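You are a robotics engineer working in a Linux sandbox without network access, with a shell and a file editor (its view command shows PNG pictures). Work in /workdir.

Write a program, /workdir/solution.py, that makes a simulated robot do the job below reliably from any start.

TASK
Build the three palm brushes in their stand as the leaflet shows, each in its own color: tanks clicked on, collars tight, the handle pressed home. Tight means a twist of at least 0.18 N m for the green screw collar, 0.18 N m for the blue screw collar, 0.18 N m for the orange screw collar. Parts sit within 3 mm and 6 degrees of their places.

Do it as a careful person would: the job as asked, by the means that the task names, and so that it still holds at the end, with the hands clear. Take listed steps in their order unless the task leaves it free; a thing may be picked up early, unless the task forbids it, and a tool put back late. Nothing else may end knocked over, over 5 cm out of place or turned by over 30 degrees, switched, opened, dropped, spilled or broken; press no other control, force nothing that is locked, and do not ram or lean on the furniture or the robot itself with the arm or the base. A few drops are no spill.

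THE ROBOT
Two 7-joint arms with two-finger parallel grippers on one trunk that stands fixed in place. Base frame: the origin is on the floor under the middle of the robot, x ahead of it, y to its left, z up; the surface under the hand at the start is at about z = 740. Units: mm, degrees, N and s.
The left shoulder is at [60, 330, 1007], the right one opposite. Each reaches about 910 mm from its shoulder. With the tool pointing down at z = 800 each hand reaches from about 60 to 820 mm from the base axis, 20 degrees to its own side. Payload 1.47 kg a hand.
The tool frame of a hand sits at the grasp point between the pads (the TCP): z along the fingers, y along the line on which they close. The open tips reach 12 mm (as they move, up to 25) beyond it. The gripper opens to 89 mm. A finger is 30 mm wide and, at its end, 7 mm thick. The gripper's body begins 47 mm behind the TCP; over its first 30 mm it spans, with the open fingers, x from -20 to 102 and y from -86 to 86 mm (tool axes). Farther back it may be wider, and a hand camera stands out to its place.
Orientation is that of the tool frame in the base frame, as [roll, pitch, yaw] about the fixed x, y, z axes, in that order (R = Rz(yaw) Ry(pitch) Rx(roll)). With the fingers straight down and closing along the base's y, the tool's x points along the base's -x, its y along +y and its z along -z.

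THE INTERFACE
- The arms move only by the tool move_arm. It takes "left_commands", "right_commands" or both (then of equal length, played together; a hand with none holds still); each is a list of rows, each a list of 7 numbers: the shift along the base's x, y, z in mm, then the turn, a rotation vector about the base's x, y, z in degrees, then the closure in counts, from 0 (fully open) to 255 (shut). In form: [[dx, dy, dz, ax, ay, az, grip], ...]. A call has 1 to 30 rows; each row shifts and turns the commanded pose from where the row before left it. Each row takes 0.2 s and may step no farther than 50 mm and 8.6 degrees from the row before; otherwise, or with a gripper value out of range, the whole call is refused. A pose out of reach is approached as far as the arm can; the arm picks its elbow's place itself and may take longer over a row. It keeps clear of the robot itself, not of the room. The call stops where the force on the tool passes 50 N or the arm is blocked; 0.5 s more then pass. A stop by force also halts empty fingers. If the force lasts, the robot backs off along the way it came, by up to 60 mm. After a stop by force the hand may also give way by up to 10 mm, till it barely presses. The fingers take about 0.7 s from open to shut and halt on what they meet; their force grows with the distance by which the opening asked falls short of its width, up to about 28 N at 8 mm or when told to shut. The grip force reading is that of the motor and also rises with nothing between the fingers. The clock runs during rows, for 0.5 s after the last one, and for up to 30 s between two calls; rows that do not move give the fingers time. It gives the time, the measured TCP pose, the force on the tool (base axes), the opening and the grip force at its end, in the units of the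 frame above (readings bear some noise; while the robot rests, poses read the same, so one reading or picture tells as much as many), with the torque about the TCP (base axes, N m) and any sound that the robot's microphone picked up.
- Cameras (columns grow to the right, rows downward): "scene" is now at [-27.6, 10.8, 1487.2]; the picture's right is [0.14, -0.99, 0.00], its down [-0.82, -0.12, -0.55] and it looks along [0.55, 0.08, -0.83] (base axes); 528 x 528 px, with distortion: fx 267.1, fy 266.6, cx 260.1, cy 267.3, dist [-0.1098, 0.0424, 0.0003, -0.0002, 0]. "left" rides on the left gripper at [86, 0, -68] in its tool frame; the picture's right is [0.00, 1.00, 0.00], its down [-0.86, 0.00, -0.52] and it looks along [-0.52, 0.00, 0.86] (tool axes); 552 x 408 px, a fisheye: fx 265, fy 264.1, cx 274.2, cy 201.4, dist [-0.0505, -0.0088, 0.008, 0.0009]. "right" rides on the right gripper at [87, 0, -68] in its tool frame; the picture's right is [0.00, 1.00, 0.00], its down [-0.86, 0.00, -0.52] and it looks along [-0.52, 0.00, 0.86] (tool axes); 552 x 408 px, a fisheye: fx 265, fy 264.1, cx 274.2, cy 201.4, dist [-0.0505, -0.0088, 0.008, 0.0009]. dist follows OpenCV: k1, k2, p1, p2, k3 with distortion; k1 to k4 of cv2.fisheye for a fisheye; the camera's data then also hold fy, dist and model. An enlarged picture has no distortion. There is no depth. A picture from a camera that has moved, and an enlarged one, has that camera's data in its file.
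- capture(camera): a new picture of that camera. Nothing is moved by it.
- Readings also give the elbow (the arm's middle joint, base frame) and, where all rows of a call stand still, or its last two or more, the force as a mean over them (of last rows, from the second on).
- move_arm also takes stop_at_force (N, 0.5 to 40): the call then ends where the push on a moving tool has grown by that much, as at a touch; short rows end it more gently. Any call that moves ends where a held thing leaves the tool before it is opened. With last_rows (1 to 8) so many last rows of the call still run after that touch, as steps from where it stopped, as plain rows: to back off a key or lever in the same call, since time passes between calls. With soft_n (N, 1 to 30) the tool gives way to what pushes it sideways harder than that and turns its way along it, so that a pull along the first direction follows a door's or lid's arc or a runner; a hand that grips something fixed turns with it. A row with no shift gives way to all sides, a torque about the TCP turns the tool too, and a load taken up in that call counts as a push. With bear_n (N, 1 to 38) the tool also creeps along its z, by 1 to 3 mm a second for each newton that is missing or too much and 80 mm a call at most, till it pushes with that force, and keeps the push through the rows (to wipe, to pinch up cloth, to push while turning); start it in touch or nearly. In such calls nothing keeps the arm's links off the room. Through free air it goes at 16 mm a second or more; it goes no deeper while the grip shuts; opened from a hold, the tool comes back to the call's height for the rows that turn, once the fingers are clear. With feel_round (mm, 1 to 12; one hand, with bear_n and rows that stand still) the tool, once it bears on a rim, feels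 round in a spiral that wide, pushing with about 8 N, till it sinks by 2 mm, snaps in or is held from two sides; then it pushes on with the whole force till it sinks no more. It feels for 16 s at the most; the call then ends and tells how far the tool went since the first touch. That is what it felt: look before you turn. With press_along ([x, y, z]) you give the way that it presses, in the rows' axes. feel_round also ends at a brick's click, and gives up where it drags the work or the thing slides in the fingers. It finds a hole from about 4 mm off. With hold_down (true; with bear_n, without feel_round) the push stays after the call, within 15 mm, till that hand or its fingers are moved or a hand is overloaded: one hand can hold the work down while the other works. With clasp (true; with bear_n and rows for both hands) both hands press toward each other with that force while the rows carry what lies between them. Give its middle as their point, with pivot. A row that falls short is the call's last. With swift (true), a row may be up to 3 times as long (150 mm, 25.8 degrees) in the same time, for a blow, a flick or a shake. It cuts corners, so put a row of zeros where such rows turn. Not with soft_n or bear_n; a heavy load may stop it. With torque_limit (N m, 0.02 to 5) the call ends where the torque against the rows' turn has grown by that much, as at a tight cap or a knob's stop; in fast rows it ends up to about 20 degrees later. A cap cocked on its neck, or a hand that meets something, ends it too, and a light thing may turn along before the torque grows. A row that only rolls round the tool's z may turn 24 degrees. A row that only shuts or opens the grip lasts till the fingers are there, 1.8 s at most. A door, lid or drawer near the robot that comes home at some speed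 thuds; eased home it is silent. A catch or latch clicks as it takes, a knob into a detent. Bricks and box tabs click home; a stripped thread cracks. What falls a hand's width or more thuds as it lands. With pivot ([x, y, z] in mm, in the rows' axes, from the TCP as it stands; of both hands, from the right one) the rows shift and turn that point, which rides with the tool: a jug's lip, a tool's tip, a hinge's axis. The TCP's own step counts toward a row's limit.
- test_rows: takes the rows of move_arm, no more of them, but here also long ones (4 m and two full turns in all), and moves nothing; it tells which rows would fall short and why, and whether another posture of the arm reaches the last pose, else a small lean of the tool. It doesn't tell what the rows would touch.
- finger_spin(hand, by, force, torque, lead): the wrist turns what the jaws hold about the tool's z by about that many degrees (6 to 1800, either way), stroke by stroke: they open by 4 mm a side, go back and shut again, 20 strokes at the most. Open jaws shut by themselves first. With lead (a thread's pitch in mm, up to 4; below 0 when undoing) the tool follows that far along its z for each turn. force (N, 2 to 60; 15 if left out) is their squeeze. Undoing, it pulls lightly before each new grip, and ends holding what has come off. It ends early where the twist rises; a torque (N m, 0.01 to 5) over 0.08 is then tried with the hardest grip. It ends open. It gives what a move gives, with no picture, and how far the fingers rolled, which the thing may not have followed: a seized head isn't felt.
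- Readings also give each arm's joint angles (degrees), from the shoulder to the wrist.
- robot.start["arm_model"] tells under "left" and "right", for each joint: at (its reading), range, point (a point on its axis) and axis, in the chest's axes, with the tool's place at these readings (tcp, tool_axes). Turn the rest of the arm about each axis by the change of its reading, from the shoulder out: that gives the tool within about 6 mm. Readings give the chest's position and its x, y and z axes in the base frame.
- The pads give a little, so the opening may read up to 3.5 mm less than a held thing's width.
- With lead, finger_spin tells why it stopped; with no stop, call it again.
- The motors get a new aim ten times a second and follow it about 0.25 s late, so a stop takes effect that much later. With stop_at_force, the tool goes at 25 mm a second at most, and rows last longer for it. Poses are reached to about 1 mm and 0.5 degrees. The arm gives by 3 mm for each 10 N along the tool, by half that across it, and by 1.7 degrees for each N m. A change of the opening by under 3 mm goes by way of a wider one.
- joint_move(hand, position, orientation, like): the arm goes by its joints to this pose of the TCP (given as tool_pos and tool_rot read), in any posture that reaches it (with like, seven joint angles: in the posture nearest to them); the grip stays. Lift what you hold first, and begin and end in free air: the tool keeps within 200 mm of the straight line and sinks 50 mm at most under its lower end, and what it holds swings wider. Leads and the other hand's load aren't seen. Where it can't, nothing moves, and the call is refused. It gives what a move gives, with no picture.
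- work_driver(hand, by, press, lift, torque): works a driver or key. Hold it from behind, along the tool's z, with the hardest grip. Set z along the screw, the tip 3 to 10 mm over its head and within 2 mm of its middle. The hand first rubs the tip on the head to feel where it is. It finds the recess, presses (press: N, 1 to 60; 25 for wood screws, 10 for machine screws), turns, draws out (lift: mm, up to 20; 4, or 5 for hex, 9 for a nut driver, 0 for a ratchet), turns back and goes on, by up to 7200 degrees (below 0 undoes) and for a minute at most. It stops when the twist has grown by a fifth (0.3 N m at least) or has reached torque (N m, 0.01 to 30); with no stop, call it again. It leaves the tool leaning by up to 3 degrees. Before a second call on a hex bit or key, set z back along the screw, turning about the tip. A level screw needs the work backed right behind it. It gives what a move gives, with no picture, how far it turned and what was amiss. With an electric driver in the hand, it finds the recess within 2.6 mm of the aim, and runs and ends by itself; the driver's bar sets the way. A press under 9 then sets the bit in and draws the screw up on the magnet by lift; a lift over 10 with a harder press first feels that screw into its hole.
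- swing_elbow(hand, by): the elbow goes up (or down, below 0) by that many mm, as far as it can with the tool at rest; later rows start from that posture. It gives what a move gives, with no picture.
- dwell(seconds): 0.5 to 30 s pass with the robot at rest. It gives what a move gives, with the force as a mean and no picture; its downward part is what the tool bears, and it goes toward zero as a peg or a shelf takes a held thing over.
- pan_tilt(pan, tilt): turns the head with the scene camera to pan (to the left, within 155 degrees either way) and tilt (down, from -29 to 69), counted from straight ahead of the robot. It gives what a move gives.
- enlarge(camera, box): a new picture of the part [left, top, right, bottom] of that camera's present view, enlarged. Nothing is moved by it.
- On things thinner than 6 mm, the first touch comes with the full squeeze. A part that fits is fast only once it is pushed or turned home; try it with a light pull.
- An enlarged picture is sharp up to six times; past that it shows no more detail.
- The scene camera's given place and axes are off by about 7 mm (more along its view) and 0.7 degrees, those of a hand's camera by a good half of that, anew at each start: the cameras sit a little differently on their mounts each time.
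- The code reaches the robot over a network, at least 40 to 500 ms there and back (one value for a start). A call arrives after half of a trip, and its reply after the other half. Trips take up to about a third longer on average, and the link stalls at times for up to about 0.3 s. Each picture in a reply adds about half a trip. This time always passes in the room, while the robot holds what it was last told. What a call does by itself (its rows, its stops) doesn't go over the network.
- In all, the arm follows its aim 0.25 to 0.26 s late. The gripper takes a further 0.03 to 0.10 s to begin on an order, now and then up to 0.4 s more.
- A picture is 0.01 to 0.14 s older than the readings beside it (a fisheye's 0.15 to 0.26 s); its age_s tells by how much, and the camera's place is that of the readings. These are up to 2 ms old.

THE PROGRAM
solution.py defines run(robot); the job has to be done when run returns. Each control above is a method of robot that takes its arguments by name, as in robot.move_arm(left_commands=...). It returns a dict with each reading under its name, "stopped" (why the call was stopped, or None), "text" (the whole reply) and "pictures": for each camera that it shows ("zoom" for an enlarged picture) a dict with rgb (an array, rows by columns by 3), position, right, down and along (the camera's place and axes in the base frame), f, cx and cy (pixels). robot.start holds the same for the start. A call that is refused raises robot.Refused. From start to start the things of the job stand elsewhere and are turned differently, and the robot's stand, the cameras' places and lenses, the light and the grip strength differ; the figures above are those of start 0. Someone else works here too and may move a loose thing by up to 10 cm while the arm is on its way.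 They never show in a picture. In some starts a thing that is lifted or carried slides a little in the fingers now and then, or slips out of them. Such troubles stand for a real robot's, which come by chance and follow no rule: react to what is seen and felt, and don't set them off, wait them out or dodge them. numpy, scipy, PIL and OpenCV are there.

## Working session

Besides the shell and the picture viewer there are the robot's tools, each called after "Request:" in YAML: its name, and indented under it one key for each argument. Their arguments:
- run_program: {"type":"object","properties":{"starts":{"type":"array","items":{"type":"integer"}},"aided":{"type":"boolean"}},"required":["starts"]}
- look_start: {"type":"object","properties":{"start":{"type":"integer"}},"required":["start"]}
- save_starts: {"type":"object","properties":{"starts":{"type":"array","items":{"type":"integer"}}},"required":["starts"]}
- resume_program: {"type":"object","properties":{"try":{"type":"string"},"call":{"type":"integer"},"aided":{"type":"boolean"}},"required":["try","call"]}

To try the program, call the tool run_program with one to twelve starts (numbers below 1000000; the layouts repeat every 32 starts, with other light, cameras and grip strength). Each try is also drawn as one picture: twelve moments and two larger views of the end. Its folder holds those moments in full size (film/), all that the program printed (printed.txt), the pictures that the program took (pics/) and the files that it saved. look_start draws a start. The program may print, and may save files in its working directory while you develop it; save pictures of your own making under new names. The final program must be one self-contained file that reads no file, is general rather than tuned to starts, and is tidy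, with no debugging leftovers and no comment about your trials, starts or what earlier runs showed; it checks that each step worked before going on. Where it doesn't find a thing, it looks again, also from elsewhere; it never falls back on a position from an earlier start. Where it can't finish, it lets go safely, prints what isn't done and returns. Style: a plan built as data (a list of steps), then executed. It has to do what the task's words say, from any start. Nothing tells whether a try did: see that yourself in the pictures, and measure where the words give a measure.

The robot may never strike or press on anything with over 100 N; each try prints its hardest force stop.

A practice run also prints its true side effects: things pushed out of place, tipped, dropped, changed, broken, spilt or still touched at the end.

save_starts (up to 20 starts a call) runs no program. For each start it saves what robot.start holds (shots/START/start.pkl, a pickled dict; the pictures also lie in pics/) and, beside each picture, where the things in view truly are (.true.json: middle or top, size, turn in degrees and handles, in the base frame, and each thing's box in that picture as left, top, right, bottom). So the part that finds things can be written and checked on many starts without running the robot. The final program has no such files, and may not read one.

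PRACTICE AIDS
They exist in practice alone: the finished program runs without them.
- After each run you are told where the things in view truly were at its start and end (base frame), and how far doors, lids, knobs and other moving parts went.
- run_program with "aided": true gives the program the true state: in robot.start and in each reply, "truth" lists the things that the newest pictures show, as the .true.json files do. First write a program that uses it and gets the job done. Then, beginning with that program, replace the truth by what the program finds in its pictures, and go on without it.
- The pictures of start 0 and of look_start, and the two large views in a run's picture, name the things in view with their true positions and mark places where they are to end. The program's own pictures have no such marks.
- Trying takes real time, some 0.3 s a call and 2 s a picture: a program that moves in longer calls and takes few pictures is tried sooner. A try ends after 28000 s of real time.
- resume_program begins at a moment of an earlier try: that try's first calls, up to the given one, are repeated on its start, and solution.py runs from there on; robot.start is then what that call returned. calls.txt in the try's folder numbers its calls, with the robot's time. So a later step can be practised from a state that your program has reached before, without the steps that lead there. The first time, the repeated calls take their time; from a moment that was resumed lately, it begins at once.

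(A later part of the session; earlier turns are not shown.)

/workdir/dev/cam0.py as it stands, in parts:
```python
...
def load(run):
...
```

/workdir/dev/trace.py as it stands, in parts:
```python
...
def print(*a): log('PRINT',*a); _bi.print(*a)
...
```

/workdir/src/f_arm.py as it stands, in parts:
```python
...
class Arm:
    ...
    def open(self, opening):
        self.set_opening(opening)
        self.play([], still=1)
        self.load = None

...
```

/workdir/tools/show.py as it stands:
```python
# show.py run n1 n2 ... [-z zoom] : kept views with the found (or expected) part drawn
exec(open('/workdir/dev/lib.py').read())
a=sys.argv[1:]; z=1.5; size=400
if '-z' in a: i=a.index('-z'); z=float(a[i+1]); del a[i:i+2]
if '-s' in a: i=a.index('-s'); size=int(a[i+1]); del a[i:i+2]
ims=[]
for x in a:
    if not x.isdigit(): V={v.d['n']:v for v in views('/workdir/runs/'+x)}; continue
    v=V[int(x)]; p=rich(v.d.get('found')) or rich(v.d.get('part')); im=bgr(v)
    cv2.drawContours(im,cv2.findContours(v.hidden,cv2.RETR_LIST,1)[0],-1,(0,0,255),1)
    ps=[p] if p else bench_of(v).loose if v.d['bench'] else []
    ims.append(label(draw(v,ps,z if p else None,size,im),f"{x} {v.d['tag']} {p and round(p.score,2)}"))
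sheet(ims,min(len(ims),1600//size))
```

```bash
cd /workdir && cat src/d1_camera.py src/d3_fit.py src/d4_survey.py
```

```text
# ------------------------------------------------------------------ cameras

# Hue, its tolerance, and the least and the greatest saturation. Tanks are pale.
PAINTS = {
    "red": (357, 12, 0.4, 1.1), "white": (0, 200, -0.1, 0.2), "wood": (35, 9, 0.3, 0.8),
    "green": (100, 25, 0.45, 1.1), "pale green": (92, 25, 0.15, 0.75),
    "blue": (217, 18, 0.45, 1.1), "pale blue": (213, 22, 0.14, 0.65),
    "orange": (22, 11, 0.6, 1.1), "pale orange": (27, 11, 0.25, 0.8),
}
TABLE_PAINTS = ("pale orange", "wood")
DIRECTIONS, MARGIN = 12, 65
CROSS = cv2.getStructuringElement(cv2.MORPH_CROSS, (3, 3))


class View:
    """An enlarged picture with the true frame of its camera."""

    def __init__(self, picture, camera, gains):
        self.camera = camera
        self.f, self.centre = picture["f"], vec(picture["cx"], picture["cy"])
        self.raw = np.asarray(picture["rgb"])
        self.gains = gains
        self.hidden = np.zeros(self.raw.shape[:2], np.uint8)
        self.paints = {}

    @cached_property
    def rgb(self):
        balanced = self.raw.astype(np.float32) * (self.gains / self.gains.min()).astype(np.float32)
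        return cv2.GaussianBlur(np.minimum(balanced / 255, 1), (0, 0), 0.8)

    @cached_property
    def hsv(self):
        return cv2.split(cv2.cvtColor(self.rgb, cv2.COLOR_RGB2HSV))

    def reduced(self, factor):
        """The same view with fewer pixels."""
        if factor > 0.8:
            return self
        size = round(len(self.raw) * factor)
        factor = size / len(self.raw)
        cx, cy = (self.centre + 0.5) * factor - 0.5
        rgb, hidden = (cv2.resize(image, None, fx=factor, fy=factor, interpolation=cv2.INTER_AREA)
                       for image in (self.raw, self.hidden))
        view = View(dict(rgb=rgb, f=self.f * factor, cx=cx, cy=cy), self.camera, self.gains)
        view.hidden = hidden
        return view

    def project(self, points):
        local = self.camera.into(points)
        return local[..., :2] / np.maximum(local[..., 2:], 1) * self.f + self.centre

    def rays(self, pixels):
        flat = (np.asarray(pixels, float) - self.centre) / self.f
        return unit(np.concatenate([flat, np.ones_like(flat[..., :1])], axis=-1)) @ self.camera.R.T

    def hit(self, pixels, z):
        """Where the rays of these pixels meet the level z."""
        rays = self.rays(pixels)
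        return self.camera.p + rays * (z - self.camera.p[2]) / np.minimum(rays[..., 2:], -1e-3)

    def scale(self, point):
        """Pixels per mm at a point."""
        return self.f / max(self.camera.into(point)[2], 20)

    def shows(self, pixels, border=3):
        rows, columns = self.hidden.shape
        inside = np.all((pixels >= border) & (pixels <= vec(columns, rows) - 1 - border), axis=-1)
        return inside & (sample(self.hidden, pixels) == 0)

    def hide(self, points, margin=3):
        """Leave out the part of the picture that the hull of these points covers."""
        cover(self.hidden, self.project(points), 255, margin)

    def hue_near(self, color, within):
        return np.abs(wrap(self.hsv[0] - PAINTS[color][0])) < within

    def paint(self, name):
        """From 0 to 1, how much each pixel looks like this paint."""
        if name not in self.paints:
            (hue, saturation, value), (middle, tolerance, low, high) = self.hsv, PAINTS[name]
            darkest = min(1.15 * np.quantile(value, 0.3), 0.8) if name == "white" else 0.08
            self.paints[name] = (ramp(tolerance - np.abs(wrap(hue - middle)), 4) * ramp(value - darkest, 0.1)
                                 * ramp(saturation - low, 0.1) * ramp(high - saturation, 0.1))
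        return self.paints[name]

    @cached_property
    def tone(self):
        """The picture on a scale where steps count alike in light and in shade."""
        return np.log(self.rgb + 0.15)

    @cached_property
    def gradient(self):
        """Strength and direction of the edge at each pixel."""
        dx, dy = (cv2.Sobel(self.tone, cv2.CV_32F, *order, scale=1 / 8) for order in ((1, 0), (0, 1)))
        xx, yy, xy = (np.sum(product, axis=2) for product in (dx * dx, dy * dy, dx * dy))
        return np.sqrt(np.hypot(xx - yy, 2 * xy)), np.arctan2(2 * xy, xx - yy) / 2

    @cached_property
    def grain(self):
        return max(0.012, 2.5 * float(np.median(self.gradient[0])))

    @cached_property
    def edge_maps(self):
        """For faint and for bold edges, and for each direction: whether one runs nearby, from 0 to 1."""
        strength, direction = self.gradient
        crest = strength / cv2.dilate(strength + 1e-6, np.ones((5, 5)))
        facing = [np.minimum(1.5 * crest, 1) * cv2.pow(np.cos(direction - np.pi * i / DIRECTIONS), 14)
                  for i in range(DIRECTIONS)]
        return self.padded(*(cv2.dilate(way * strength ** 2 / (strength ** 2 + least ** 2), CROSS)
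                             for least in (self.grain, self.grain + 0.02) for way in facing))

    @cached_property
    def shown_map(self):
        return self.padded(np.float32(1))

    def paint_map(self, name):
        if (name, MARGIN) not in self.paints:
            self.paints[name, MARGIN] = self.padded(self.paint(name))
        return self.paints[name, MARGIN]

    def padded(self, *layers):
        """Maps that are 0 where the picture is hidden, and in a margin round it."""
        return np.array([np.pad(layer * (self.hidden == 0), MARGIN) for layer in layers], np.float32)


def patches(maps, layers, pixels, span):
    """The values of padded maps round each pixel: every second one, span of them each way."""
    windows = np.lib.stride_tricks.sliding_window_view(maps, (4 * span + 1,) * 2, axis=(1, 2))[..., ::2, ::2]
    x, y = np.clip(np.round(pixels).astype(int) + MARGIN - 2 * span, 0, np.array(windows.shape[2:0:-1]) - 1).T
    return windows[layers, y, x].reshape(len(pixels), (2 * span + 1) ** 2)


def cover(image, pixels, value, margin):
    """Fill the hull of these pixels, and a margin round it."""
    hull = cv2.convexHull(np.clip(pixels, -5000, 5000).astype(np.int32))
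    cv2.fillConvexPoly(image, hull, value)
    cv2.polylines(image, [hull], True, value, 2 * margin + 1)


def ramp(x, width):
    return np.clip(x / width + 0.5, 0, 1).astype(np.float32)


def sample(image, pixels):
    """Bilinear values of an image at pixels of any shape."""
    pixels = np.asarray(pixels, np.float32)
    if pixels.size == 0:
        return np.zeros(pixels.shape[:-1] + image.shape[2:], image.dtype)
    grid = pixels.reshape(len(pixels) if pixels.ndim > 1 else 1, -1, 2)
    values = cv2.remap(image, grid, None, cv2.INTER_LINEAR, borderMode=cv2.BORDER_REPLICATE)
    return values.reshape(pixels.shape[:-1] + image.shape[2:])


class Eye:
    """A camera, with the correction of its given place and of its color cast."""

    def __init__(self, link, name, lens):
        self.link, self.name, self.lens = link, name, lens
        self.correction = Frame(np.zeros(3))    # in the camera's axes
        self.offset = np.zeros(3)               # in the base's axes
        self.gains = np.ones(3)

    @staticmethod
    def given(picture):
        axes = np.array([picture["right"], picture["down"], picture["along"]]).T
        return Frame(picture["position"], Rotation.from_matrix(axes).as_matrix())

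    def pixel(self, local):
        """Where points given in the camera's axes lie in its plain picture."""
        lens = self.lens
        flat = local[:, :2] / np.maximum(local[:, 2:], 1)
        r = np.maximum(norm(flat, axis=1, keepdims=True), 1e-9)
        k = lens.get("dist", np.zeros(4))
        if lens.get("model") == "fisheye":
            a = np.arctan(r)
            flat = flat / r * a * (1 + k[0] * a ** 2 + k[1] * a ** 4 + k[2] * a ** 6 + k[3] * a ** 8)
        else:
            flat = flat * (1 + k[0] * r ** 2 + k[1] * r ** 4)
        return flat * vec(lens["f"], lens.get("fy", lens["f"])) + vec(lens["cx"], lens["cy"])

    def look(self, camera, point, radius):
        """An enlarged view of what lies within radius of a point, the camera being about here."""
        local = camera.into(point)
        pixels = self.pixel(local + radius * np.array([[1, 0, 0], [-1, 0, 0], [0, 1, 0], [0, -1, 0]]))
        rows, columns = np.shape(self.lens["rgb"])[:2]
        low, high = pixels.min(axis=0), pixels.max(axis=0)
        half = np.clip((high - low).max() / 2, columns / 13, min(rows, columns) / 2)
        middle = np.clip((low + high) / 2, half, vec(columns, rows) - half)
        box = np.r_[middle - half, middle + half].round().astype(int).tolist()
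        picture = self.link("enlarge", camera=self.name, box=box)["pictures"]["zoom"]
        return View(picture, self.given(picture).shifted(self.offset) @ self.correction, self.gains)
# ------------------------------------------------------------------ fitting parts to pictures


def drawn(view, sight):
    """The pixels of the edge points, and the direction across each edge."""
    pixels = view.project(sight.points)
    along = unit(view.project(sight.points + sight.tangents * 0.1) - pixels)
    across = along[:, ::-1] * [1, -1]
    outward = view.project(sight.points + sight.outward * 0.1) - pixels
    return pixels, across * np.where(np.sum(across * outward, axis=1, keepdims=True) < 0, -1, 1)


def nearest_edges(view, part, reach):
    """For the part's edge points, the lines in the picture on which they should lie."""
    sight = part.sight(view.camera.p)
    pixels, across = drawn(view, sight)
    span = max(reach * view.scale(part.centre), 2.0)
    steps = np.arange(-np.ceil(span) - 2, np.ceil(span) + 3)
    probes = pixels[:, None] + across[:, None] * steps[:, None]
    tone, paint = sample(view.tone, probes), sample(view.paint(part.paint), probes)
    strength = norm(tone[:, 2:] - tone[:, :-2], axis=2) / 2
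    before, here, after = strength[:, :-2], strength[:, 1:-1], strength[:, 2:]
    leaving = (paint[:, :-4] - paint[:, 4:]) * sight.rimmed[:, None]
    merit = (np.sqrt(here) * (here >= before) * (here > after) * np.exp(leaving)
             * np.exp(-(steps[2:-2] / span) ** 2 * 1.5))
    best = np.arange(len(pixels)), merit.argmax(axis=1)
    before, here, after = before[best], here[best], after[best]
    offset = steps[2:-2][best[1]] + (after - before) / np.maximum(4 * here - 2 * before - 2 * after, 1e-6)
    weights = sight.weights * here ** 2 / (here ** 2 + view.grain ** 2) * view.shows(pixels)
    good = (merit[best] > 0) & (weights > 0)
    return sight.points[good], across[good], (np.sum(pixels * across, axis=1) + offset)[good], weights[good]


def fit(view, part, *rules, reaches=(3, 2, 1.2, 0.7, 0.5)):
    """Move a part till its edges lie on those of the picture. Rules give further misses to keep small."""
    for reach in reaches:
        points, across, lines, weights = nearest_edges(view, part, reach)
        if len(points) < 8:
            break
        start, local, scale = part, part.frame.into(points), view.scale(part.centre)
        blur = max(0.5 / scale, 0.12)

        def moved(x):
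            return start.at(start.frame.turned(x[3:], start.centre).shifted(x[:3]))

        def misses(x):
            there = moved(x)
            gaps = (np.sum(view.project(there.frame.out(local)) * across, axis=1) - lines) / scale
            return np.concatenate([gaps, x / 10] + [np.ravel(rule(there)) for rule in rules])

        here, slope, x = misses(np.zeros(6)), slopes(misses, np.zeros(6)), np.zeros(6)
        trust = np.ones(len(here))
        for softness in (1, 0.5, 0.3):
            gaps = (here + slope @ x)[:len(points)]
            trust[:len(points)] = 30 * weights / blur ** 2 / (1 + (gaps / max(softness * reach, blur)) ** 2) ** 2
            x = -np.linalg.solve(slope.T * trust @ slope, slope.T * trust @ here)
        part = moved(x)
    return part


def scores(view, part, span=0):
    """From 0 to 1, how well the part matches when shifted by up to span steps of two pixels each way."""
    sight = part.sight(view.camera.p)
    pixels, across = drawn(view, sight)
    facing = np.arctan2(across[:, 1], across[:, 0])

    def share(maps, spots, unseen, weights=1.0, layers=0):
        weights = np.ones(len(spots), np.float32) * np.float32(weights)
        weights /= np.maximum(weights.sum(axis=-1, keepdims=True), 1e-9)
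        shown = weights @ patches(view.shown_map, 0, spots, span)
        missing = 0.3 * (1 - shown)
        return (weights @ patches(maps, layers, spots, span) + missing * unseen) / (shown + missing)

    layers = np.round(facing / np.pi * DIRECTIONS).astype(int) % DIRECTIONS + DIRECTIONS * sight.outer
    sectors = np.cos(facing - np.arange(4)[:, None] * np.pi / 4) ** 4
    edges = share(view.edge_maps, pixels, 0.2, sectors * sight.weights, layers)
    paint = view.paint_map(part.paint)
    body = share(paint, view.project(sight.body), 0.7)
    score = (edges.mean(axis=0) + edges.min(axis=0)) / 2 * (0.2 + 0.8 * np.minimum(body / 0.75, 1))
    if part.shows_from is None and part.paint not in TABLE_PAINTS:  # its paint must end where it ends
        rim = pixels + across * max(2.5, 1.5 * view.scale(part.centre))
        bare = len(sight.bare) / (len(sight.bare) + len(sight.body))
        score *= 1 - 0.6 * share(paint, rim[sight.rimmed], 0, sight.weights[sight.rimmed])
        score *= 1 - bare * share(paint, view.project(sight.bare), 0)
    return score


def pointing(axis, within):
    return lambda part: np.degrees(part.frame.axis - axis) / within


def bottom_at(z, within=0.1):
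    return lambda part: (part.bottom - z) / within


def scored(view, part):
    part.score = float(scores(view, part)[0])
    return part


def slid(view, part, pixel, bottom):
    """The part with its middle on a pixel's ray and its lowest point at a height."""
    above = part.centre[2] - part.bottom
    return part.shifted(view.hit(pixel, bottom + above) - part.centre)


def best_shift(view, part, within):
    """The part moved on its level, by up to within mm, to where it matches best."""
    span = min(int(within * view.scale(part.centre) / 2) + 1, MARGIN // 4)
    found = scores(view, part, span)
    shift = 2 * (vec(*divmod(found.argmax(), 2 * span + 1))[::-1] - span)
    part = slid(view, part, view.project(part.centre) + shift, part.bottom)
    part.score = found.max()
    return part


def coarse(view, shape, point):
    return view.reduced(max(32 / shape.bound, 0.9) / view.scale(point))


ATTITUDES = [Frame.along(np.zeros(3), spin(level(360 * i / count) * tilt) @ UP)
             for tilt, count in ((0, 1), (180, 1), (22, 8), (42, 12), (66, 12), (90, 24), (114, 12),
                                 (138, 10), (158, 6))
             for i in range(count)]


def search(view, kind, color, pixel, stand, raised=0.0):
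    """The pose in which a part at about this pixel matches best. It may be raised to a given height."""
    point = view.hit(pixel, max(BOARD_Z, raised) + SHAPES[kind].height / 2)
    small = coarse(view, SHAPES[kind], point)
    tries = []
    for frame in ATTITUDES:
        part = Part(kind, color, frame)
        ground = min(grounds_near(stand, point, 0 if part.lies_flat else part.shape.bound))
        tries.append(best_shift(small, slid(view, part, pixel, max(ground, raised)), 0.6 * part.shape.bound))
    best = sorted(tries, key=lambda part: -part.score)[:6]
    if best[0].score < 0.3:
        return best[0]
    return max((settle(view, small, part, stand) for part in {tries[0], *best} if part.score > 0.7 * best[0].score),
               key=lambda part: part.score)


def can_rest(part, ground, stand, margin):
    """Whether the ground lies under the part's foot, and nothing higher is in the part's way."""
    heights = part.corners[:, 2]
    sunk = any(np.any((beyond(stand, part.corners, surface) < -margin) & (heights < surface.top - 4))
               for surface in (BOARD, PLATE))
    return not sunk and ground in grounds_near(stand, part.corners[heights < ground + 1.5].mean(axis=0), margin)


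def settle(view, small, part, stand):
    """Fit a loose part, first freely and then resting on the ground that is under it."""
    level_rules = [pointing(part.frame.axis, 0.1)] if abs(part.frame.axis[2]) > 0.9999 else []
    rough = bottom_at(part.bottom, 8)
    part = fit(small, part, rough, *level_rules, reaches=(4, 3, 2, 1))
    part = fit(view, part, rough, *level_rules, reaches=(1.5, 0.7))
    scale, bottom = view.scale(part.centre), part.bottom
    doubt = 3 + 0.6 * view.f / scale ** 2 / part.shape.bound
    for ground in sorted((TABLE_Z, BOARD_Z, PLATE_Z), key=lambda z: abs(z - bottom)):
        there = slid(view, part, view.project(part.centre), ground)
        if abs(ground - bottom) < doubt and can_rest(there, ground, stand, 1.5 + 3 / scale):
            part = fit(view, there, bottom_at(ground), *level_rules, reaches=(0.8, 0.5))
            propped = len(grounds_near(stand, part.centre, part.shape.bound)) > 1
            scored(view, part).score += 0.05 * len(level_rules) - 0.06 * (not part.lies_flat and not propped)
            return part
    scored(view, part).score -= 0.08
    return part


def track(view, part, within, *rules):
    """Fit a part that is known to lie about so, up to within mm off."""
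    small = coarse(view, part.shape, part.centre)
    part = fit(small, best_shift(small, part, within), *rules, reaches=(3, 1.5))
    return scored(view, fit(view, part, *rules, reaches=(1.5, 0.8, 0.5)))


def in_fingers(view, tool, part):
    """Fit a held part, which may have slid or turned between the pads."""
    x, y, z = tool.R.T
    part = part.showing_from(0)

    def between(there):
        flat = 0 if there.shape.round else there.frame.R[:, 0] @ y
        return (there.centre - tool.p) @ y / 0.7, np.degrees(there.frame.axis @ y) / 0.7, np.degrees(flat) / 0.5

    def unmoved(there):
        return (there.centre - part.centre) @ z / 0.3, *np.degrees(there.frame.axis - part.frame.axis) / 0.7

    small = coarse(view, part.shape, part.centre)
    starts = [scored(small, part.at(part.frame.turned(y * turn, tool.p + 15 * z).shifted(x * across + z * along)))
              for turn in range(-20, 21, 10) for across in range(-9, 10, 3) for along in range(-6, 13, 3)]
    starts = [part] + sorted(starts, key=lambda start: -start.score)[:4]
    free = max((scored(view, fit(view, fit(small, start, between), between, reaches=(1.2, 0.7, 0.5)))
                for start in starts), key=lambda there: there.score)
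    if norm(free.centre - part.centre) < 2 and angle(free.frame.axis, part.frame.axis) < 3:
        free = scored(view, fit(view, free, between, unmoved, reaches=(0.7, 0.5)))
    return free.showing_from(None)
# ------------------------------------------------------------------ finding things

SEEN, LIKELY, SURE = 0.48, 0.58, 0.72   # grades for the score of a fit


def leaflet_in(view, stand):
    """The leaflet's frame: origin in the middle of its foot, y along the foot, z up its face."""
    width, height = LEAFLET_SIZE
    foot, side = np.linspace(-0.47, 0.47, 24) * width, np.linspace(0.04, 0.45, 8) * height
    rim = vec(*[(0, y, 0) for y in foot], *[(0, s * width / 2, z) for s in (-1, 1) for z in side])
    inward = vec(*[(0, 0, 1) for _ in foot], *[(0, -s, 0) for s in (-1, 1) for _ in side])
    pale = view.rgb.min(axis=2)

    def frame(place):
        return stand @ Frame([*place[:2], TABLE_Z], spin(UP * place[2]) @ spin([0, LEAFLET_LEAN, 0]))

    def contrast(place, gap):
        inside, outside = (sample(pale, view.project(frame(place).out(rim + s * inward))) for s in (gap, -gap))
        return np.clip((inside - outside) / (inside + outside + 0.02), -0.25, 0.25).mean()

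    best = vec(230, 0, 0)
    for step, counts in ((16, (7, 18, 6)), (6, (3, 3, 3)), (2.5, (2, 2, 2))):
        places = itertools.product(*(range(-count, count + 1) for count in counts))
        best = max((best + vec(*place) * step * [1, 1, 0.25] for place in places),
                   key=lambda place: contrast(place, step))
    return frame(best) if contrast(best, 4) > 0.1 else None


def clues(view, paint, stand):
    """From 0 to 1, where in the picture it is worth searching for a part with this paint."""
    rows, columns = view.hidden.shape
    points = view.hit(np.mgrid[:columns, :rows].T, BOARD_Z + 8)
    off_table, off_board = (beyond(stand, points, surface) for surface in (TABLE, BOARD))
    found = view.paint(paint) * (off_table < 15) * (view.hidden == 0)
    if paint in TABLE_PAINTS:   # on the table only sharp edges tell
        sharp = cv2.erode(found, np.ones((7, 7))) * ramp(view.gradient[0] - view.grain - 0.03, 0.02)
        found = found * np.maximum(cv2.dilate(sharp * (off_table < -18), np.ones((9, 9))), off_board < -15)
    if paint == "white":        # only small bright patches tell
        size = int(26 * view.scale(points[rows // 2, columns // 2]))
        value = view.hsv[2]
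        ground = cv2.morphologyEx(value, cv2.MORPH_OPEN, np.ones((size, size)))
        found = found * ramp(value / (ground + 0.01) - 1.2, 0.2)
    return found.astype(np.float32)


def parts_in(views, wanted, stand, raised=0.0):
    """The wanted parts, given as pairs of kind and color, as far as the views show them."""
    models = [Part(kind, color, None) for kind, color in sorted(set(wanted))]
    paints = sorted({model.paint for model in models}, key=lambda paint: ("pale" in paint, paint))
    found = []
    for paint, view in itertools.product(paints, views):
        alike = [model for model in models if model.paint == paint]
        scale = view.scale(view.hit(vec(*view.hidden.shape[::-1]) / 2, BOARD_Z))
        radius = int(0.6 * scale * min(model.shape.radius for model in alike)) + 1
        left = clues(view, paint, stand)
        for _ in range(8):
            for part in found:
                if part.score > SURE:
                    cover(left, view.project(part.corners), 0, 3)
            _, most, _, pixel = cv2.minMaxLoc(cv2.GaussianBlur(left, (0, 0), radius))
            if most < 0.25:
                break
            cv2.circle(left, pixel, 2 * radius, 0, -1)
            found += [search(view, model.kind, model.color, vec(*pixel), stand, raised) for model in alike]
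    return sort_out([part for part in found if part.score > SEEN], wanted)


def sort_out(sightings, wanted):
    """The best sightings: no more of a part than are wanted, and no two in one place."""
    wanted, parts = list(wanted), []
    for part in sorted(sightings, key=lambda part: -part.score):
        if (part.kind, part.color) in wanted and not any(part.overlaps(other) for other in parts):
            wanted.remove((part.kind, part.color))
            parts.append(part)
    return parts
```

```bash
cd /workdir && cat dev/trace.py dev/hook.py tools/calls.py; grep -v "^ *$" runs/020_start0/out.txt | cut -c1-200 | tail -60
```

```text
# ---- dev trace
import os as _os
_TRUTH={}
def _plain(o):
    if isinstance(o,Frame): return ('F',o.p,o.R)
    if isinstance(o,Part): return ('P',o.kind,o.color,_plain(o.frame),float(o.score),o.shows_from)
    if isinstance(o,list): return [_plain(x) for x in o]
    if isinstance(o,dict): return {k:_plain(x) for k,x in o.items()}
    return o
def _rich(o):
    if isinstance(o,tuple) and o and isinstance(o[0],str) and o[0]=='F': return Frame(*o[1:])
    if isinstance(o,tuple) and o and isinstance(o[0],str) and o[0]=='P': return Part(o[1],o[2],_rich(o[3]),*o[4:])
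    if isinstance(o,list): return [_rich(x) for x in o]
    if isinstance(o,dict): return {k:_rich(x) for k,x in o.items()}
    return o
def _kc(t):
    n=t['name'].split(); k=n[-1]; return k,{'valve':'red','plunger':'white','handle':'wood'}.get(k,n[0])
def _d(p):
    if p is None: return 'None'
    s=f"{p} {p.score:.2f} [{p.centre[0]:.1f} {p.centre[1]:.1f} {p.centre[2]:.1f}] t{p.tilt:.1f}"
    T=[t for t in _TRUTH.get('last') or [] if _kc(t)==(p.kind,p.color)]
    if T:
        t=min(T,key=lambda t:norm(p.centre-t['centre'])); e=p.centre-t['centre']; s+=f" (err {e[0]:.1f} {e[1]:.1f} {e[2]:.1f} t{t['tilt']})"
    return s
_c2=Link.__call__
def _c3(self,control,**k):
    r=_c2(self,control,**k)
    if 'truth' in r: _TRUTH['last']=r['truth']
    return r
Link.__call__=_c3
def print(*a): log('PRINT',*a); _bi.print(*a)
_LAST=[]
_look=Eye.look
def _l(self,*a): v=_look(self,*a); v.n=_LINK[0].n; _LAST.append(v); return v
Eye.look=_l
def _flush(tag,**extra):
    for v in _LAST:
        with open('views.pkl','ab') as f:
            _pk.dump(dict(n=v.n,tag=tag,png=cv2.imencode('.png',v.raw)[1],f=v.f,c=v.centre,p=v.camera.p,R=v.camera.R,gains=v.gains,hidden=cv2.imencode('.png',v.hidden)[1],truth=_TRUTH.get('last'),bench=_JOB[0].bench and _plain(vars(_JOB[0].bench)),**_plain(extra)),f)
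    _LAST.clear()
def _wrap(owner,name,after):
    f=getattr(owner,name) if owner else globals()[name]
    def w(*a,**k):
        t=_tm.process_time()
        try: r=f(*a,**k)
        except Trouble as e: after(None,*a); raise
        after(r,*a); return r
    setattr(owner,name,w) if owner else globals().__setitem__(name,w)
_wrap(Scout,'examine',lambda r,s,arm,p,*_:(log(' examine',arm.side,_d(r),'moved',r and norm(r.centre-p.centre),r and angle(r.frame.axis,p.frame.axis)),_flush('examine',part=p,found=r)))
_wrap(Scout,'seated',lambda r,s,v,p,*_:(log(' seated',bool(r),_d(_TRUTH['track']),'off',_TRUTH['track'].centre-p.centre),_flush('seated',part=p,found=_TRUTH['track'])))
_wrap(None,'track',lambda r,*a:_TRUTH.update(track=r))
_wrap(None,'in_fingers',lambda r,v,tool,p:(log(' held',_d(r),'slid',(r.centre-p.centre)@tool.R,swing(p.frame.axis,r.frame.axis)@tool.R),_flush('held',part=p,found=r,tool=tool)))
_wrap(Scout,'calibrate',lambda r,s,side:(log(' cal',s.bench.stand.p,s.bench.stand.yaw),_flush('cal')))
_wrap(Scout,'find_stand',lambda r,s:_flush('stand'))
_wrap(Scout,'calibrate_head',lambda r,s:_flush('calhead'))
_wrap(Scout,'add_missing',lambda r,s,*a:(r and log(' found',len(r),'missing',s.bench.missing()),_flush('survey')))
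_wrap(Scout,'survey',lambda r,s,*a:log(' survey','; '.join(_d(p) for p in s.bench.loose if p.tilt>5 or p.score<.7)))
_wrap(Job,'grip',lambda r,s,p,g:log(' grip',g.arm.side,f"lean {angle(g.tool.axis,-UP):.0f} skew {angle(g.tool.axis,-p.frame.axis):.0f} cost {g.cost:.0f} w {g.arm.opening} f {g.arm.reading('gripper_force')}"))
_wrap(Job,'lower',lambda r,s,arm,tool,pu:log(' lower',pu,r,arm.tool.p-tool.p,'F',arm.force,f"lean {angle(tool.axis,-UP):.0f}"))
_wrap(Job,'hold_tank',lambda r,s,arm,tool:log(' hold',arm.side,arm.opening,arm.joints,arm.force))
_wrap(Arm,'roll',lambda r,a,by,*_:by<0 and log(' roll',by,a.tool.p,a.force,a.twist,a.joints,[(t['centre'][2],t['yaw'],t['tilt']) for t in _TRUTH.get('last') or [] if norm(a.tool.p-t['centre'])<50 and _kc(t)[0] in('collar','tank')]))
_JOB=[]
def _save(job,name):
    st=dict(bench=job.bench and vars(job.bench),mirages=job.scout.mirages,name=name,done=list(job.done),eyes=[[e.correction,e.offset,e.gains] for e in [a.eye for a in job.arms]+[job.scout.head]],arms=[[a.aim,a.closure,a.load,a.mount] for a in job.arms])

    with open('states.pkl','ab') as f: _pk.dump((getattr(job.link,'n',0),_plain(st)),f)
_init=Job.__init__
def _i(self,robot):
    st=None
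    if robot.start['clock']>0:
        run,n=open('/workdir/dev/resume.txt').read().split(); first=_pk.load(open(f'/workdir/runs/{run}/first.pkl','rb')); robot.start['pictures']=first['pictures']
        with open(f'/workdir/runs/{run}/states.pkl','rb') as h:
            while not st or st[0]!=int(n): st=_pk.load(h)
        st=_rich(st[1])
    _pk.dump(dict(robot.start),open('first.pkl','wb'))
    _init(self,robot); _JOB.append(self); _LINK.append(self.link)
    if st:
        self.link.n=int(n); self.scout.bench=Bench(None,None,None); vars(self.bench).update(st['bench']); self.scout.mirages=st['mirages']; self.done=set(st['done'])
        for e,x in zip([a.eye for a in self.arms]+[self.scout.head],st['eyes']): e.correction,e.offset,e.gains=x
        for a,x in zip(self.arms,st['arms']): a.aim,a.closure,a.load,a.mount=x
Job.__init__=_i
_do=Job.do
def _d2(self,step):
    log('STEP',str(step),f'cpu {_tm.process_time():.0f}'); _save(self,str(step)); return _do(self,step)
Job.do=_d2


# ---- dev hook
import pickle as _pk, time as _tm, builtins as _bi, traceback as _tb
_T0=_tm.time(); _LINK=[]
def log(*a):
    with open('out.txt','a') as f, np.printoptions(precision=1,suppress=True,linewidth=200):
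        l=_LINK[0] if _LINK else None
        _bi.print(f"#{getattr(l,'n',0)} {l.readings['clock'] if l else 0:.0f}s/{_tm.time()-_T0:.0f}",*[round(float(x),2) if isinstance(x,(float,np.floating)) else x for x in a],file=f)
_call=Link.__call__
def _logged(self,control,**k):
    if not _LINK: _LINK.append(self)
    t=_tm.time(); r=_call(self,control,**k); self.n=getattr(self,'n',0)+1
    with open('calls.pkl','ab') as f: _pk.dump(dict(n=self.n,name=control,args=k,dt=_tm.time()-t,t=t-_T0,r={a:b for a,b in r.items() if a!='pictures'}),f)
    ex=[l for l in r['text'].split('\n') if l.startswith('heard') or 'out of reach' in l]
    if r['stopped'] and 'as was asked' not in r['stopped']: ex.append(r['stopped'])
    if ex: log('   !',ex)
    return r
Link.__call__=_logged
def keep(view,tag,**extra):
    n=_LINK[0].n
    with open('views.pkl','ab') as f:
        _pk.dump(dict(n=n,tag=tag,png=cv2.imencode('.png',view.raw)[1],f=view.f,c=view.centre,p=view.camera.p,R=view.camera.R,gains=view.gains,hidden=cv2.imencode('.png',view.hidden)[1],truth=_LINK[0].readings.get('truth'),**extra),f)
import sys,pickle,numpy as np
run,a,b=sys.argv[1],int(sys.argv[2]),int(sys.argv[3]); names=sys.argv[4:]
h=open(f'/workdir/runs/{run}/calls.pkl','rb')
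while True:
    try: c=pickle.load(h)
    except EOFError: break
    if a<=c['n']<=b:
        k=dict(c['args']); r=c['r']; s='left' if 'left_commands' in k or k.get('hand')=='left' else 'right'
        if c['name']=='enlarge': print(c['n'],'look',k['camera']); continue
        rows=np.array(k.pop(s+'_commands',[[0]*7])); f=lambda v:' '.join(f'{x:g}' for x in v)
        T=[(f(t['centre']),t['tilt'],t['yaw']) for t in r.get('truth') or [] if any(n in t['name'] for n in names)]
        print(c['n'],r['clock'],s[0],len(rows),'d',f(rows[:,:6].sum(0).round(1)+0),'g',int(rows[-1,6]),*[f'{x[:4]}={y}' for x,y in k.items() if x not in('position','orientation','like')],'| p',f(r[s+'_tool_pos']),'F',f(r[s+'_contact_force']),'T',r[s+'_ft_torque'][2],'w',r[s+'_gripper_width'],(r['stopped'] or '')[:150],*[l for l in r['text'].split('\n') if l.startswith('heard')],*T)
#239 398s/389    ! ['heard: snap']
#239 398s/389  lower seat True [ 0.6 -1.3  0.5] F [ 1.  -0.3  7.3] lean 3
#242 402s/392  seated True orange tank 0.74 [558.3 -41.4 816.3] t0.7 off [-0.2 -0.4  0.3]
#242 402s/392 STEP put in the plunger of the green brush cpu 82
#244 406s/396  examine left white plunger 0.88 [431.4 3.2 772.0] t0.0 (err -0.6 0.2 0.0 t0) moved 0.48 0.03
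#251 416s/402  grip left lean 0 skew 0 cost 28 w 17.6 f 27.7
#253 419s/405  held white plunger 0.69 [562.2 132.1 883.9] t1.1 (err -0.8 0.1 -0.1 t1) slid [ 0.3 -0.4  0.1] [1.1 0.1 0. ]
#261 432s/416    ! ['stopped in row 3 (left hand): it sank and bears again, or is held from two sides; the commanded pose is now the measured one']
#261 432s/416  lower seat True [ 1.1 -0.6 -2.4] F [-0.8  0.1  0.8] lean 1
#264 434s/418  seated True white plunger 0.93 [558.6 130.2 826.0] t0.2 (err -0.4 0.2 0.0 t0) off [-0.3  0.2  0. ]
#264 434s/418 STEP put in the plunger of the blue brush cpu 85
#267 442s/423  examine right white plunger 0.89 [436.8 -243.3 772.0] t0.0 (err -0.2 -0.3 0.0 t0) moved 0.59 0.02
#273 452s/430  grip right lean 0 skew 0 cost 22 w 17.4 f 28.5
#275 456s/434  held white plunger 0.65 [557.3 39.4 884.3] t0.4 (err -0.7 -0.6 0.3 t1) slid [-0.6  0.2  2.4] [-0.1  0.   0. ]
#282 466s/444  lower seat True [-0.5 -0.8  0.5] F [ 0.  -0.2 -0.2] lean 0
#285 469s/447  seated True white plunger 0.89 [558.1 43.9 826.0] t0.2 (err -0.9 -0.1 0.0 t0) off [-0.5 -0.9  0. ]
#285 469s/447 STEP put in the plunger of the orange brush cpu 87
#289 476s/455  examine right white plunger 0.99 [433.6 -307.4 772.0] t0.0 (err -0.4 -0.4 0.0 t0) moved 0.56 0.03
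#293 485s/465  grip right lean 15 skew 15 cost 40 w 17.9 f 27.9
#295 489s/470  held white plunger 0.62 [558.9 -41.1 883.7] t0.4 (err -0.1 -0.1 -0.3 t0) slid [ 0.1 -0.1  0.1] [-0.4  0.1 -0.1]
#299 496s/478  lower seat True [ 0.2  0.1 -0.2] F [-0.1 -0.2  0.1] lean 15
#302 498s/482  seated True white plunger 0.95 [558.9 -41.6 826.0] t0.5 (err -0.1 -0.6 0.0 t0) off [ 0.7 -0.2  0. ]
#302 498s/482 STEP put in the button of the green brush cpu 91
#304 501s/485  examine right green button 0.93 [395.9 -193.0 761.0] t0.0 (err -0.1 -0.0 0.0 t0) moved 0.76 0.02
#308 509s/492  grip right lean 0 skew 0 cost 16 w 25.5 f 28.5
#310 512s/497  held green button 0.50 [556.4 129.3 881.4] t0.5 (err -0.6 -0.7 0.4 t0) slid [-0.7  0.2  0.2] [-0.1  0.2  0. ]
#317 521s/506  lower seat True [ 1.  -0.3 -0.4] F [0.6 0.2 0. ] lean 0
#320 524s/510  seated True green button 0.87 [560.0 130.3 849.4] t1.4 (err -0.0 -0.7 0.4 t0) off [1.1 0.3 0.4]
#320 524s/510 STEP put in the button of the blue brush cpu 94
#322 528s/514  examine right blue button 0.92 [566.9 -235.8 761.0] t0.0 (err -0.1 0.2 0.0 t0) moved 0.44 0.01
#326 536s/521  grip right lean 0 skew 0 cost 26 w 25.7 f 27.4
#328 539s/526  held blue button 0.49 [558.9 42.0 881.8] t0.2 (err -0.1 -1.0 -0.2 t0) slid [-0.1  0.3  0.2] [ 0.   0.1 -0. ]
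#332 545s/534  lower seat True [ 0.2  0.3 -0.1] F [-0.2  0.4  1.4] lean 0
#335 548s/538  seated True blue button 0.84 [559.1 45.2 849.5] t1.6 (err 0.1 -0.8 0.5 t0) off [0.6 0.3 0.5]
#335 548s/538 STEP put in the button of the orange brush cpu 96
#337 552s/543  examine right orange button 0.87 [618.3 -347.8 757.8] t36.1 (err 0.3 -0.8 0.8 t36) moved 0.29 0.5
#341 560s/552  grip right lean 36 skew 0 cost 33 w 26.0 f 27.6
#343 564s/557  held orange button 0.46 [555.3 -43.5 876.8] t7.0 (err -2.7 -1.5 -2.2 t3) slid [-4.5 -0.3  3.2] [-0.   6.9 -0. ]
#345 566s/561  held orange button 0.46 [559.2 -41.3 880.1] t0.5 (err -2.8 -2.3 -1.9 t6) slid [0.2 0.3 0.2] [ 0.   0.2 -0. ]
#352 574s/571  lower seat True [0.8 0.3 1.5] F [-1.7  0.4  4.1] lean 7
#355 578s/576  seated True orange button 0.86 [559.9 -40.8 849.2] t0.5 (err -0.1 0.2 0.2 t0) off [1.7 0.5 0.2]
#355 578s/576 STEP put in the collar of the green brush cpu 99
#357 581s/581  examine right green collar 0.94 [679.3 -128.1 760.0] t31.2 (err 0.3 -0.1 1.0 t28) moved 1.22 2.98
#362 590s/591  grip right lean 1 skew 30 cost 50 w 51.0 f 28.0
#364 593s/597  held green collar 0.82 [560.5 130.2 881.2] t2.0 (err -0.5 -0.8 1.2 t3) slid [0.2 0.  0.5] [0.  1.8 0. ]
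#371 602s/609  lower seat True [ 0.2  0.5 -0.8] F [-0.3 -1.1 -0.3] lean 28
#374 605s/613  seated True green collar 0.50 [559.8 130.5 849.6] t1.0 (err -0.2 -0.5 2.6 t6) off [ 0.9  0.5 -0.4]
#374 605s/613 STEP put in the collar of the blue brush cpu 103
#376 609s/617  examine right blue collar 0.97 [519.6 -150.2 760.1] t0.0 (err -0.4 -0.2 0.1 t0) moved 0.63 0.02
#381 618s/627  grip right lean 0 skew 0 cost 17 w 50.8 f 28.3
#383 621s/633  held blue collar 0.72 [558.1 46.0 881.6] t0.4 (err -0.9 -0.0 -0.4 t0) slid [-0.5 -0.1 -0.1] [ 0.2 -0.2  0. ]
#389 629s/642  lower seat True [-0.1 -1.  -0.7] F [ 0.7 -0.2 -1. ] lean 0
#392 632s/646  seated False blue collar 0.32 [560.7 46.3 850.0] t0.4 (err 1.7 1.3 7.0 t0) off [ 2.1  1.4 -0. ]
#392 632s/646 PRINT put in the collar of the blue brush: the blue collar does not sit right
#393 635s/648 STEP put in the collar of the blue brush cpu 105
#444 712s/736  survey wood handle 0.70 [519.5 -305.4 817.0] t0.2
#444 712s/736 PRINT put in the collar of the blue brush: the blue collar was not found
#445 715s/739 STEP put in the collar of the blue brush cpu 110
#494 790s/805  survey wood handle 0.70 [519.5 -305.4 817.0] t0.2
#494 790s/805 PRINT put in the collar of the blue brush: the blue collar was not found
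```

```bash
cd /workdir && python3 tools/calls.py 020_start0 364 392 "blue collar" "green collar" "blue button" | cut -c1-260; for s in 15 4 39; do echo == $s; grep -n "collar\|PRINT\|reach" runs/020_start$s/out.txt | cut -c1-220 | tail -22; done
```

```text
364 look right
365 595.1 r 1 d 0.2 0.2 0 -0.9 1.5 0 g 255 | p 557.7 129.9 903 F -0.3 0.3 0.1 T 0.03 w 51.0 
366 596.8 r 6 d 0 0 -23.6 0 0 0 g 255 stop=4 | p 557.4 130 879.5 F 0 -0.3 0.1 T -0.03 w 51.0 
367 597.8 r 2 d 0.1 -0.7 1.5 0 0 0 g 255 | p 557.6 128.6 880.3 F -0.5 -0.5 -0.2 T 0.03 w 51.0 
368 598.7 r 2 d -0.1 0.4 0.9 0 0 0 g 255 | p 557.6 128.6 881.2 F 0.5 -0.3 -0.1 T -0.01 w 51.0 
369 599.7 r 2 d -0.1 0.4 0.1 0 0 0 g 255 | p 557.5 128.6 881.1 F -0.4 -0.5 -0.1 T 0.01 w 51.0 
370 600.7 r 2 d 0 0.4 0.2 0 0 0 g 255 | p 557.2 129.7 882.1 F 0 -0.6 -0.1 T 0.01 w 51.0 
371 602.4 r 6 d 0 0 -10.2 0 0 0 g 255 stop=7 | p 557.7 129.7 871.6 F -0.3 -1.1 -0.3 T 0.01 w 51.0 
372 603.4 r 1 d 0 0 0 0 0 0 g 79 | p 557.7 129.8 871.7 F -0.4 -0.3 0.4 T -0.01 w 60.9 
373 605.3 r 7 d -26.6 -15.3 57.3 0 0 0 g 79 | p 530.8 114.8 929.5 F 0.4 -0.8 -0.8 T 0.03 w 60.9 
374 look right
375 608.9 r 12 d -10.5 -264.7 -88 -10.9 26.2 -14.3 g 52 swif=True | p 520.6 -149.8 844.3 F -1 -0.2 -0.5 T -0.02 w 70.9 
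376 look right
377 610.5 r 1 d -0.6 -0.1 0.1 0 0 0 g 52 | p 519.9 -149.9 842.8 F 0.1 0 0.8 T -0.04 w 70.9 
378 614.0 r 14 d 0 0 -65 0 0 0 g 52 stop=5 | p 520 -150.3 776.7 F -0.4 0.6 0.2 T 0.01 w 70.9 
379 615.0 r 2 d -0.3 0.1 1.2 0 0 0 g 52 | p 519.6 -150.3 777.4 F -0.3 0.1 -0.1 T -0.02 w 70.9 
380 616.5 r 1 d 0 0 0 0 0 0 g 255 | p 519.2 -150.5 777.1 F -0.1 0.1 0.2 T 0.0 w 50.8 
381 617.6 r 3 d 0 0 28 0 0 0 g 255 | p 519.1 -149.7 805.3 F -0.1 -0.1 -0.5 T 0.02 w 50.8 
382 620.9 r 13 d 39.3 194.9 92.9 0.1 -0.1 14.9 g 255 swif=True | p 558.6 46.2 898.9 F 0.8 0 -0.5 T 0.01 w 50.8 
383 look right
384 622.5 r 1 d 0.4 0.3 0 -0.1 -0.3 0 g 255 | p 558.6 46.2 898.8 F 0 -0.8 -0.6 T -0.01 w 50.8 
385 624.3 r 6 d 0 0 -24.1 0 0 0 g 255 stop=4 | p 558.6 45.6 874.6 F -1 0.3 0.9 T -0.01 w 50.8 
386 625.2 r 2 d 0.3 -0.4 1.3 0 0 0 g 255 | p 558.6 44.4 875.8 F -0.4 -0.3 -0.5 T -0.02 w 50.8 
387 626.2 r 2 d 0.3 0.5 0.4 0 0 0 g 255 | p 559.4 45.7 876.1 F -0.1 -0.4 0.5 T 0.0 w 50.8 
388 627.1 r 2 d -0.3 -0.5 0.1 0 0 0 g 255 | p 559.2 44.9 876.2 F -0.2 -0.7 0.3 T -0.01 w 50.8 
389 628.9 r 6 d 0 0 -10.2 0 0 0 g 255 stop=7 | p 558.9 44.1 866.6 F 0.7 -0.2 -1 T -0.02 w 50.8 
390 629.9 r 1 d 0 0 0 0 0 0 g 80 | p 558.9 44.2 866.7 F 0.2 -0.4 -0.3 T 0.0 w 61.0 
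391 631.9 r 7 d -0.3 0 65 0 0 0 g 80 | p 559.4 44.9 931 F 0.9 0.1 0 T -0.03 w 61.0 
392 look right
== 15
105:#333 552s/511 STEP put in the collar of the green brush cpu 87
106:#335 556s/516  examine right green collar 0.95 [709.2 -302.3 748.0] t0.0 (err 0.2 -0.3 0.0 t0) moved 0.23 0.02
108:#341 569s/531  held green collar 0.69 [559.6 79.9 882.1] t0.5 (err -0.4 -0.1 0.1 t0) slid [-0.3  0.1  0.1] [ 0.2 -0.3 -0. ]
110:#351 582s/548  seated False green collar 0.36 [561.4 81.4 849.8] t0.6 (err 2.4 1.4 6.8 t0) off [ 2.   1.3 -0.2]
111:#351 582s/548 PRINT put in the collar of the green brush: the green collar does not sit right
112:#352 586s/551 STEP put in the collar of the green brush cpu 90
114:#403 669s/636 PRINT put in the collar of the green brush: the green collar was not found
115:#404 672s/638 STEP put in the collar of the green brush cpu 95
117:#453 754s/729 PRINT put in the collar of the green brush: the green collar was not found
== 4
11:#49 105s/146  survey wood handle 0.68 [519.9 -255.8 817.0] t0.5; orange head 0.69 [708.9 354.1 758.0] t0.0 (err 0.9 0.1 0.0 t0); white plunger 0.66 [442.4 -3.1 772.0] t0.0 (err -0.6 0.9 0.0 t0); orange collar 0.87 [35
111:#339 562s/536 STEP put in the collar of the green brush cpu 82
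112:#342 572s/545  examine left green collar 0.94 [588.6 -80.0 760.0] t0.0 (err -0.4 -0.0 0.0 t0) moved 0.93 0.01
114:#349 585s/560  held green collar 0.75 [561.3 179.4 884.0] t0.3 (err -0.7 -0.6 0.0 t0) slid [-0.3  0.3  0.1] [ 0.1 -0.2  0. ]
116:#357 596s/572  seated False green collar 0.33 [560.8 178.9 850.3] t0.6 (err 1.8 -2.1 7.3 t0) off [ 1.9 -2.   0.3]
117:#357 596s/572 PRINT put in the collar of the green brush: the green collar does not sit right
118:#358 599s/574 STEP put in the collar of the green brush cpu 86
119:#407 674s/655  survey wood handle 0.68 [519.9 -255.8 817.0] t0.5; orange collar 0.87 [353.5 138.8 756.5] t21.0
120:#407 674s/655 PRINT put in the collar of the green brush: the green collar was not found
121:#408 677s/658 STEP put in the collar of the green brush cpu 92
122:#455 751s/744  survey wood handle 0.68 [519.9 -255.8 817.0] t0.5; orange collar 0.87 [353.5 138.8 756.5] t21.0
123:#455 751s/744 PRINT put in the collar of the green brush: the green collar was not found
== 39
95:#344 688s/687 PRINT put in the button of the green brush: the left hand did not arrive: it fell short
103:#365 730s/744    ! ['left hand out of reach, approached as far as the arm can: row 18 (row 18: the arm would meet the other arm; short by 17.0 mm and 0.0 degrees)']
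104:#365 730s/744 PRINT put in the button of the blue brush: the left hand did not arrive: it fell short
106:#367 739s/752    ! ['left hand out of reach, approached as far as the arm can: row 19 (row 19: the arm would meet the other arm; short by 35.0 mm and 0.0 degrees)']
107:#367 739s/752 PRINT put in the button of the blue brush: the left hand did not arrive: it fell short
109:#369 748s/762    ! ['left hand out of reach, approached as far as the arm can: row 18 (row 18: the arm would meet the other arm; short by 3.0 mm and 0.0 degrees)']
110:#369 748s/762 PRINT put in the button of the blue brush: the left hand did not arrive: it fell short
```

```bash
cd /workdir && python3 tools/show.py 020_start0 374 392 020_start15 351 020_start4 357 && ls runs/020_start0 runs/009_start0 runs/013_start0 && python3 - <<'E'
import pickle
h=open('runs/020_start0/calls.pkl','rb')
last=None
while True:
    try: c=pickle.load(h)
    except EOFError: break
    if c['n'] in (364,374,383,392,400):
        for t in c['r'].get('truth') or []:
            if 'collar' in t['name'] or 'button' in t['name']: print(c['n'],t)
E
```

```text
runs/009_start0:
calls.txt
film
film.png
log.pkl
out.txt
pics
printed.txt
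solution.py

runs/013_start0:
calls.txt
film
film.png
log.pkl
out.txt
printed.txt
solution.py

runs/020_start0:
calls.pkl
calls.txt
film
film.png
first.pkl
out.txt
pics
printed.txt
solution.py
states.pkl
views.pkl
364 {'name': 'green push button', 'centre': [560.0, 131.0, 849.0], 'size': [35.0, 35.0, 18.0], 'yaw': 101.0, 'tilt': 0, 'foot_top_z': [840.0, 858.0]}
364 {'name': 'blue push button', 'centre': [559.0, 46.0, 849.0], 'size': [35.0, 35.0, 18.0], 'yaw': -98.0, 'tilt': 0, 'foot_top_z': [840.0, 858.0]}
364 {'name': 'orange push button', 'centre': [560.0, -41.0, 849.0], 'size': [35.0, 35.0, 18.0], 'yaw': 132.0, 'tilt': 0, 'foot_top_z': [840.0, 858.0]}
364 {'name': 'green screw collar', 'centre': [561.0, 131.0, 880.0], 'size': [50.0, 50.0, 16.0], 'yaw': -22.0, 'tilt': 3, 'foot_top_z': [871.0, 890.0]}
364 {'name': 'blue screw collar', 'centre': [520.0, -150.0, 760.0], 'size': [50.0, 50.0, 16.0], 'yaw': -90.0, 'tilt': 0, 'foot_top_z': [752.0, 768.0]}
374 {'name': 'green push button', 'centre': [560.0, 131.0, 849.0], 'size': [35.0, 35.0, 18.0], 'yaw': 100.0, 'tilt': 0, 'foot_top_z': [840.0, 858.0]}
374 {'name': 'blue push button', 'centre': [559.0, 46.0, 849.0], 'size': [35.0, 35.0, 18.0], 'yaw': -98.0, 'tilt': 0, 'foot_top_z': [840.0, 858.0]}
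374 {'name': 'orange push button', 'centre': [560.0, -41.0, 849.0], 'size': [35.0, 35.0, 18.0], 'yaw': 132.0, 'tilt': 0, 'foot_top_z': [840.0, 858.0]}
374 {'name': 'green screw collar', 'centre': [560.0, 131.0, 847.0], 'size': [50.0, 50.0, 16.0], 'yaw': -22.0, 'tilt': 6, 'foot_top_z': [835.0, 858.0]}
374 {'name': 'blue screw collar', 'centre': [520.0, -150.0, 760.0], 'size': [50.0, 50.0, 16.0], 'yaw': -90.0, 'tilt': 0, 'foot_top_z': [752.0, 768.0]}
383 {'name': 'green push button', 'centre': [560.0, 131.0, 849.0], 'size': [35.0, 35.0, 18.0], 'yaw': 100.0, 'tilt': 0, 'foot_top_z': [840.0, 858.0]}
383 {'name': 'blue push button', 'centre': [559.0, 46.0, 849.0], 'size': [35.0, 35.0, 18.0], 'yaw': -98.0, 'tilt': 0, 'foot_top_z': [840.0, 858.0]}
383 {'name': 'orange push button', 'centre': [560.0, -41.0, 849.0], 'size': [35.0, 35.0, 18.0], 'yaw': 132.0, 'tilt': 0, 'foot_top_z': [840.0, 858.0]}
383 {'name': 'green screw collar', 'centre': [560.0, 131.0, 847.0], 'size': [50.0, 50.0, 16.0], 'yaw': -22.0, 'tilt': 6, 'foot_top_z': [835.0, 858.0]}
383 {'name': 'blue screw collar', 'centre': [559.0, 46.0, 882.0], 'size': [50.0, 50.0, 16.0], 'yaw': -75.0, 'tilt': 0, 'foot_top_z': [874.0, 890.0]}
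392 {'name': 'green push button', 'centre': [560.0, 131.0, 849.0], 'size': [35.0, 35.0, 18.0], 'yaw': 100.0, 'tilt': 0, 'foot_top_z': [840.0, 858.0]}
392 {'name': 'blue push button', 'centre': [559.0, 45.0, 849.0], 'size': [35.0, 35.0, 18.0], 'yaw': -99.0, 'tilt': 0, 'foot_top_z': [840.0, 858.0]}
392 {'name': 'orange push button', 'centre': [560.0, -41.0, 849.0], 'size': [35.0, 35.0, 18.0], 'yaw': 132.0, 'tilt': 0, 'foot_top_z': [840.0, 858.0]}
392 {'name': 'green screw collar', 'centre': [560.0, 131.0, 847.0], 'size': [50.0, 50.0, 16.0], 'yaw': -22.0, 'tilt': 6, 'foot_top_z': [835.0, 858.0]}
392 {'name': 'blue screw collar', 'centre': [559.0, 45.0, 843.0], 'size': [50.0, 50.0, 16.0], 'yaw': -76.0, 'tilt': 0, 'foot_top_z': [835.0, 851.0]}
400 {'name': 'green push button', 'centre': [560.0, 131.0, 849.0], 'size': [35.0, 35.0, 18.0], 'yaw': 100.0, 'tilt': 0, 'foot_top_z': [840.0, 858.0]}
400 {'name': 'blue push button', 'centre': [559.0, 45.0, 849.0], 'size': [35.0, 35.0, 18.0], 'yaw': -99.0, 'tilt': 0, 'foot_top_z': [840.0, 858.0]}
400 {'name': 'orange push button', 'centre': [560.0, -41.0, 849.0], 'size': [35.0, 35.0, 18.0], 'yaw': 132.0, 'tilt': 0, 'foot_top_z': [840.0, 858.0]}
400 {'name': 'green screw collar', 'centre': [560.0, 131.0, 847.0], 'size': [50.0, 50.0, 16.0], 'yaw': -22.0, 'tilt': 6, 'foot_top_z': [835.0, 858.0]}
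400 {'name': 'blue screw collar', 'centre': [559.0, 45.0, 843.0], 'size': [50.0, 50.0, 16.0], 'yaw': -76.0, 'tilt': 0, 'foot_top_z': [835.0, 851.0]}
```

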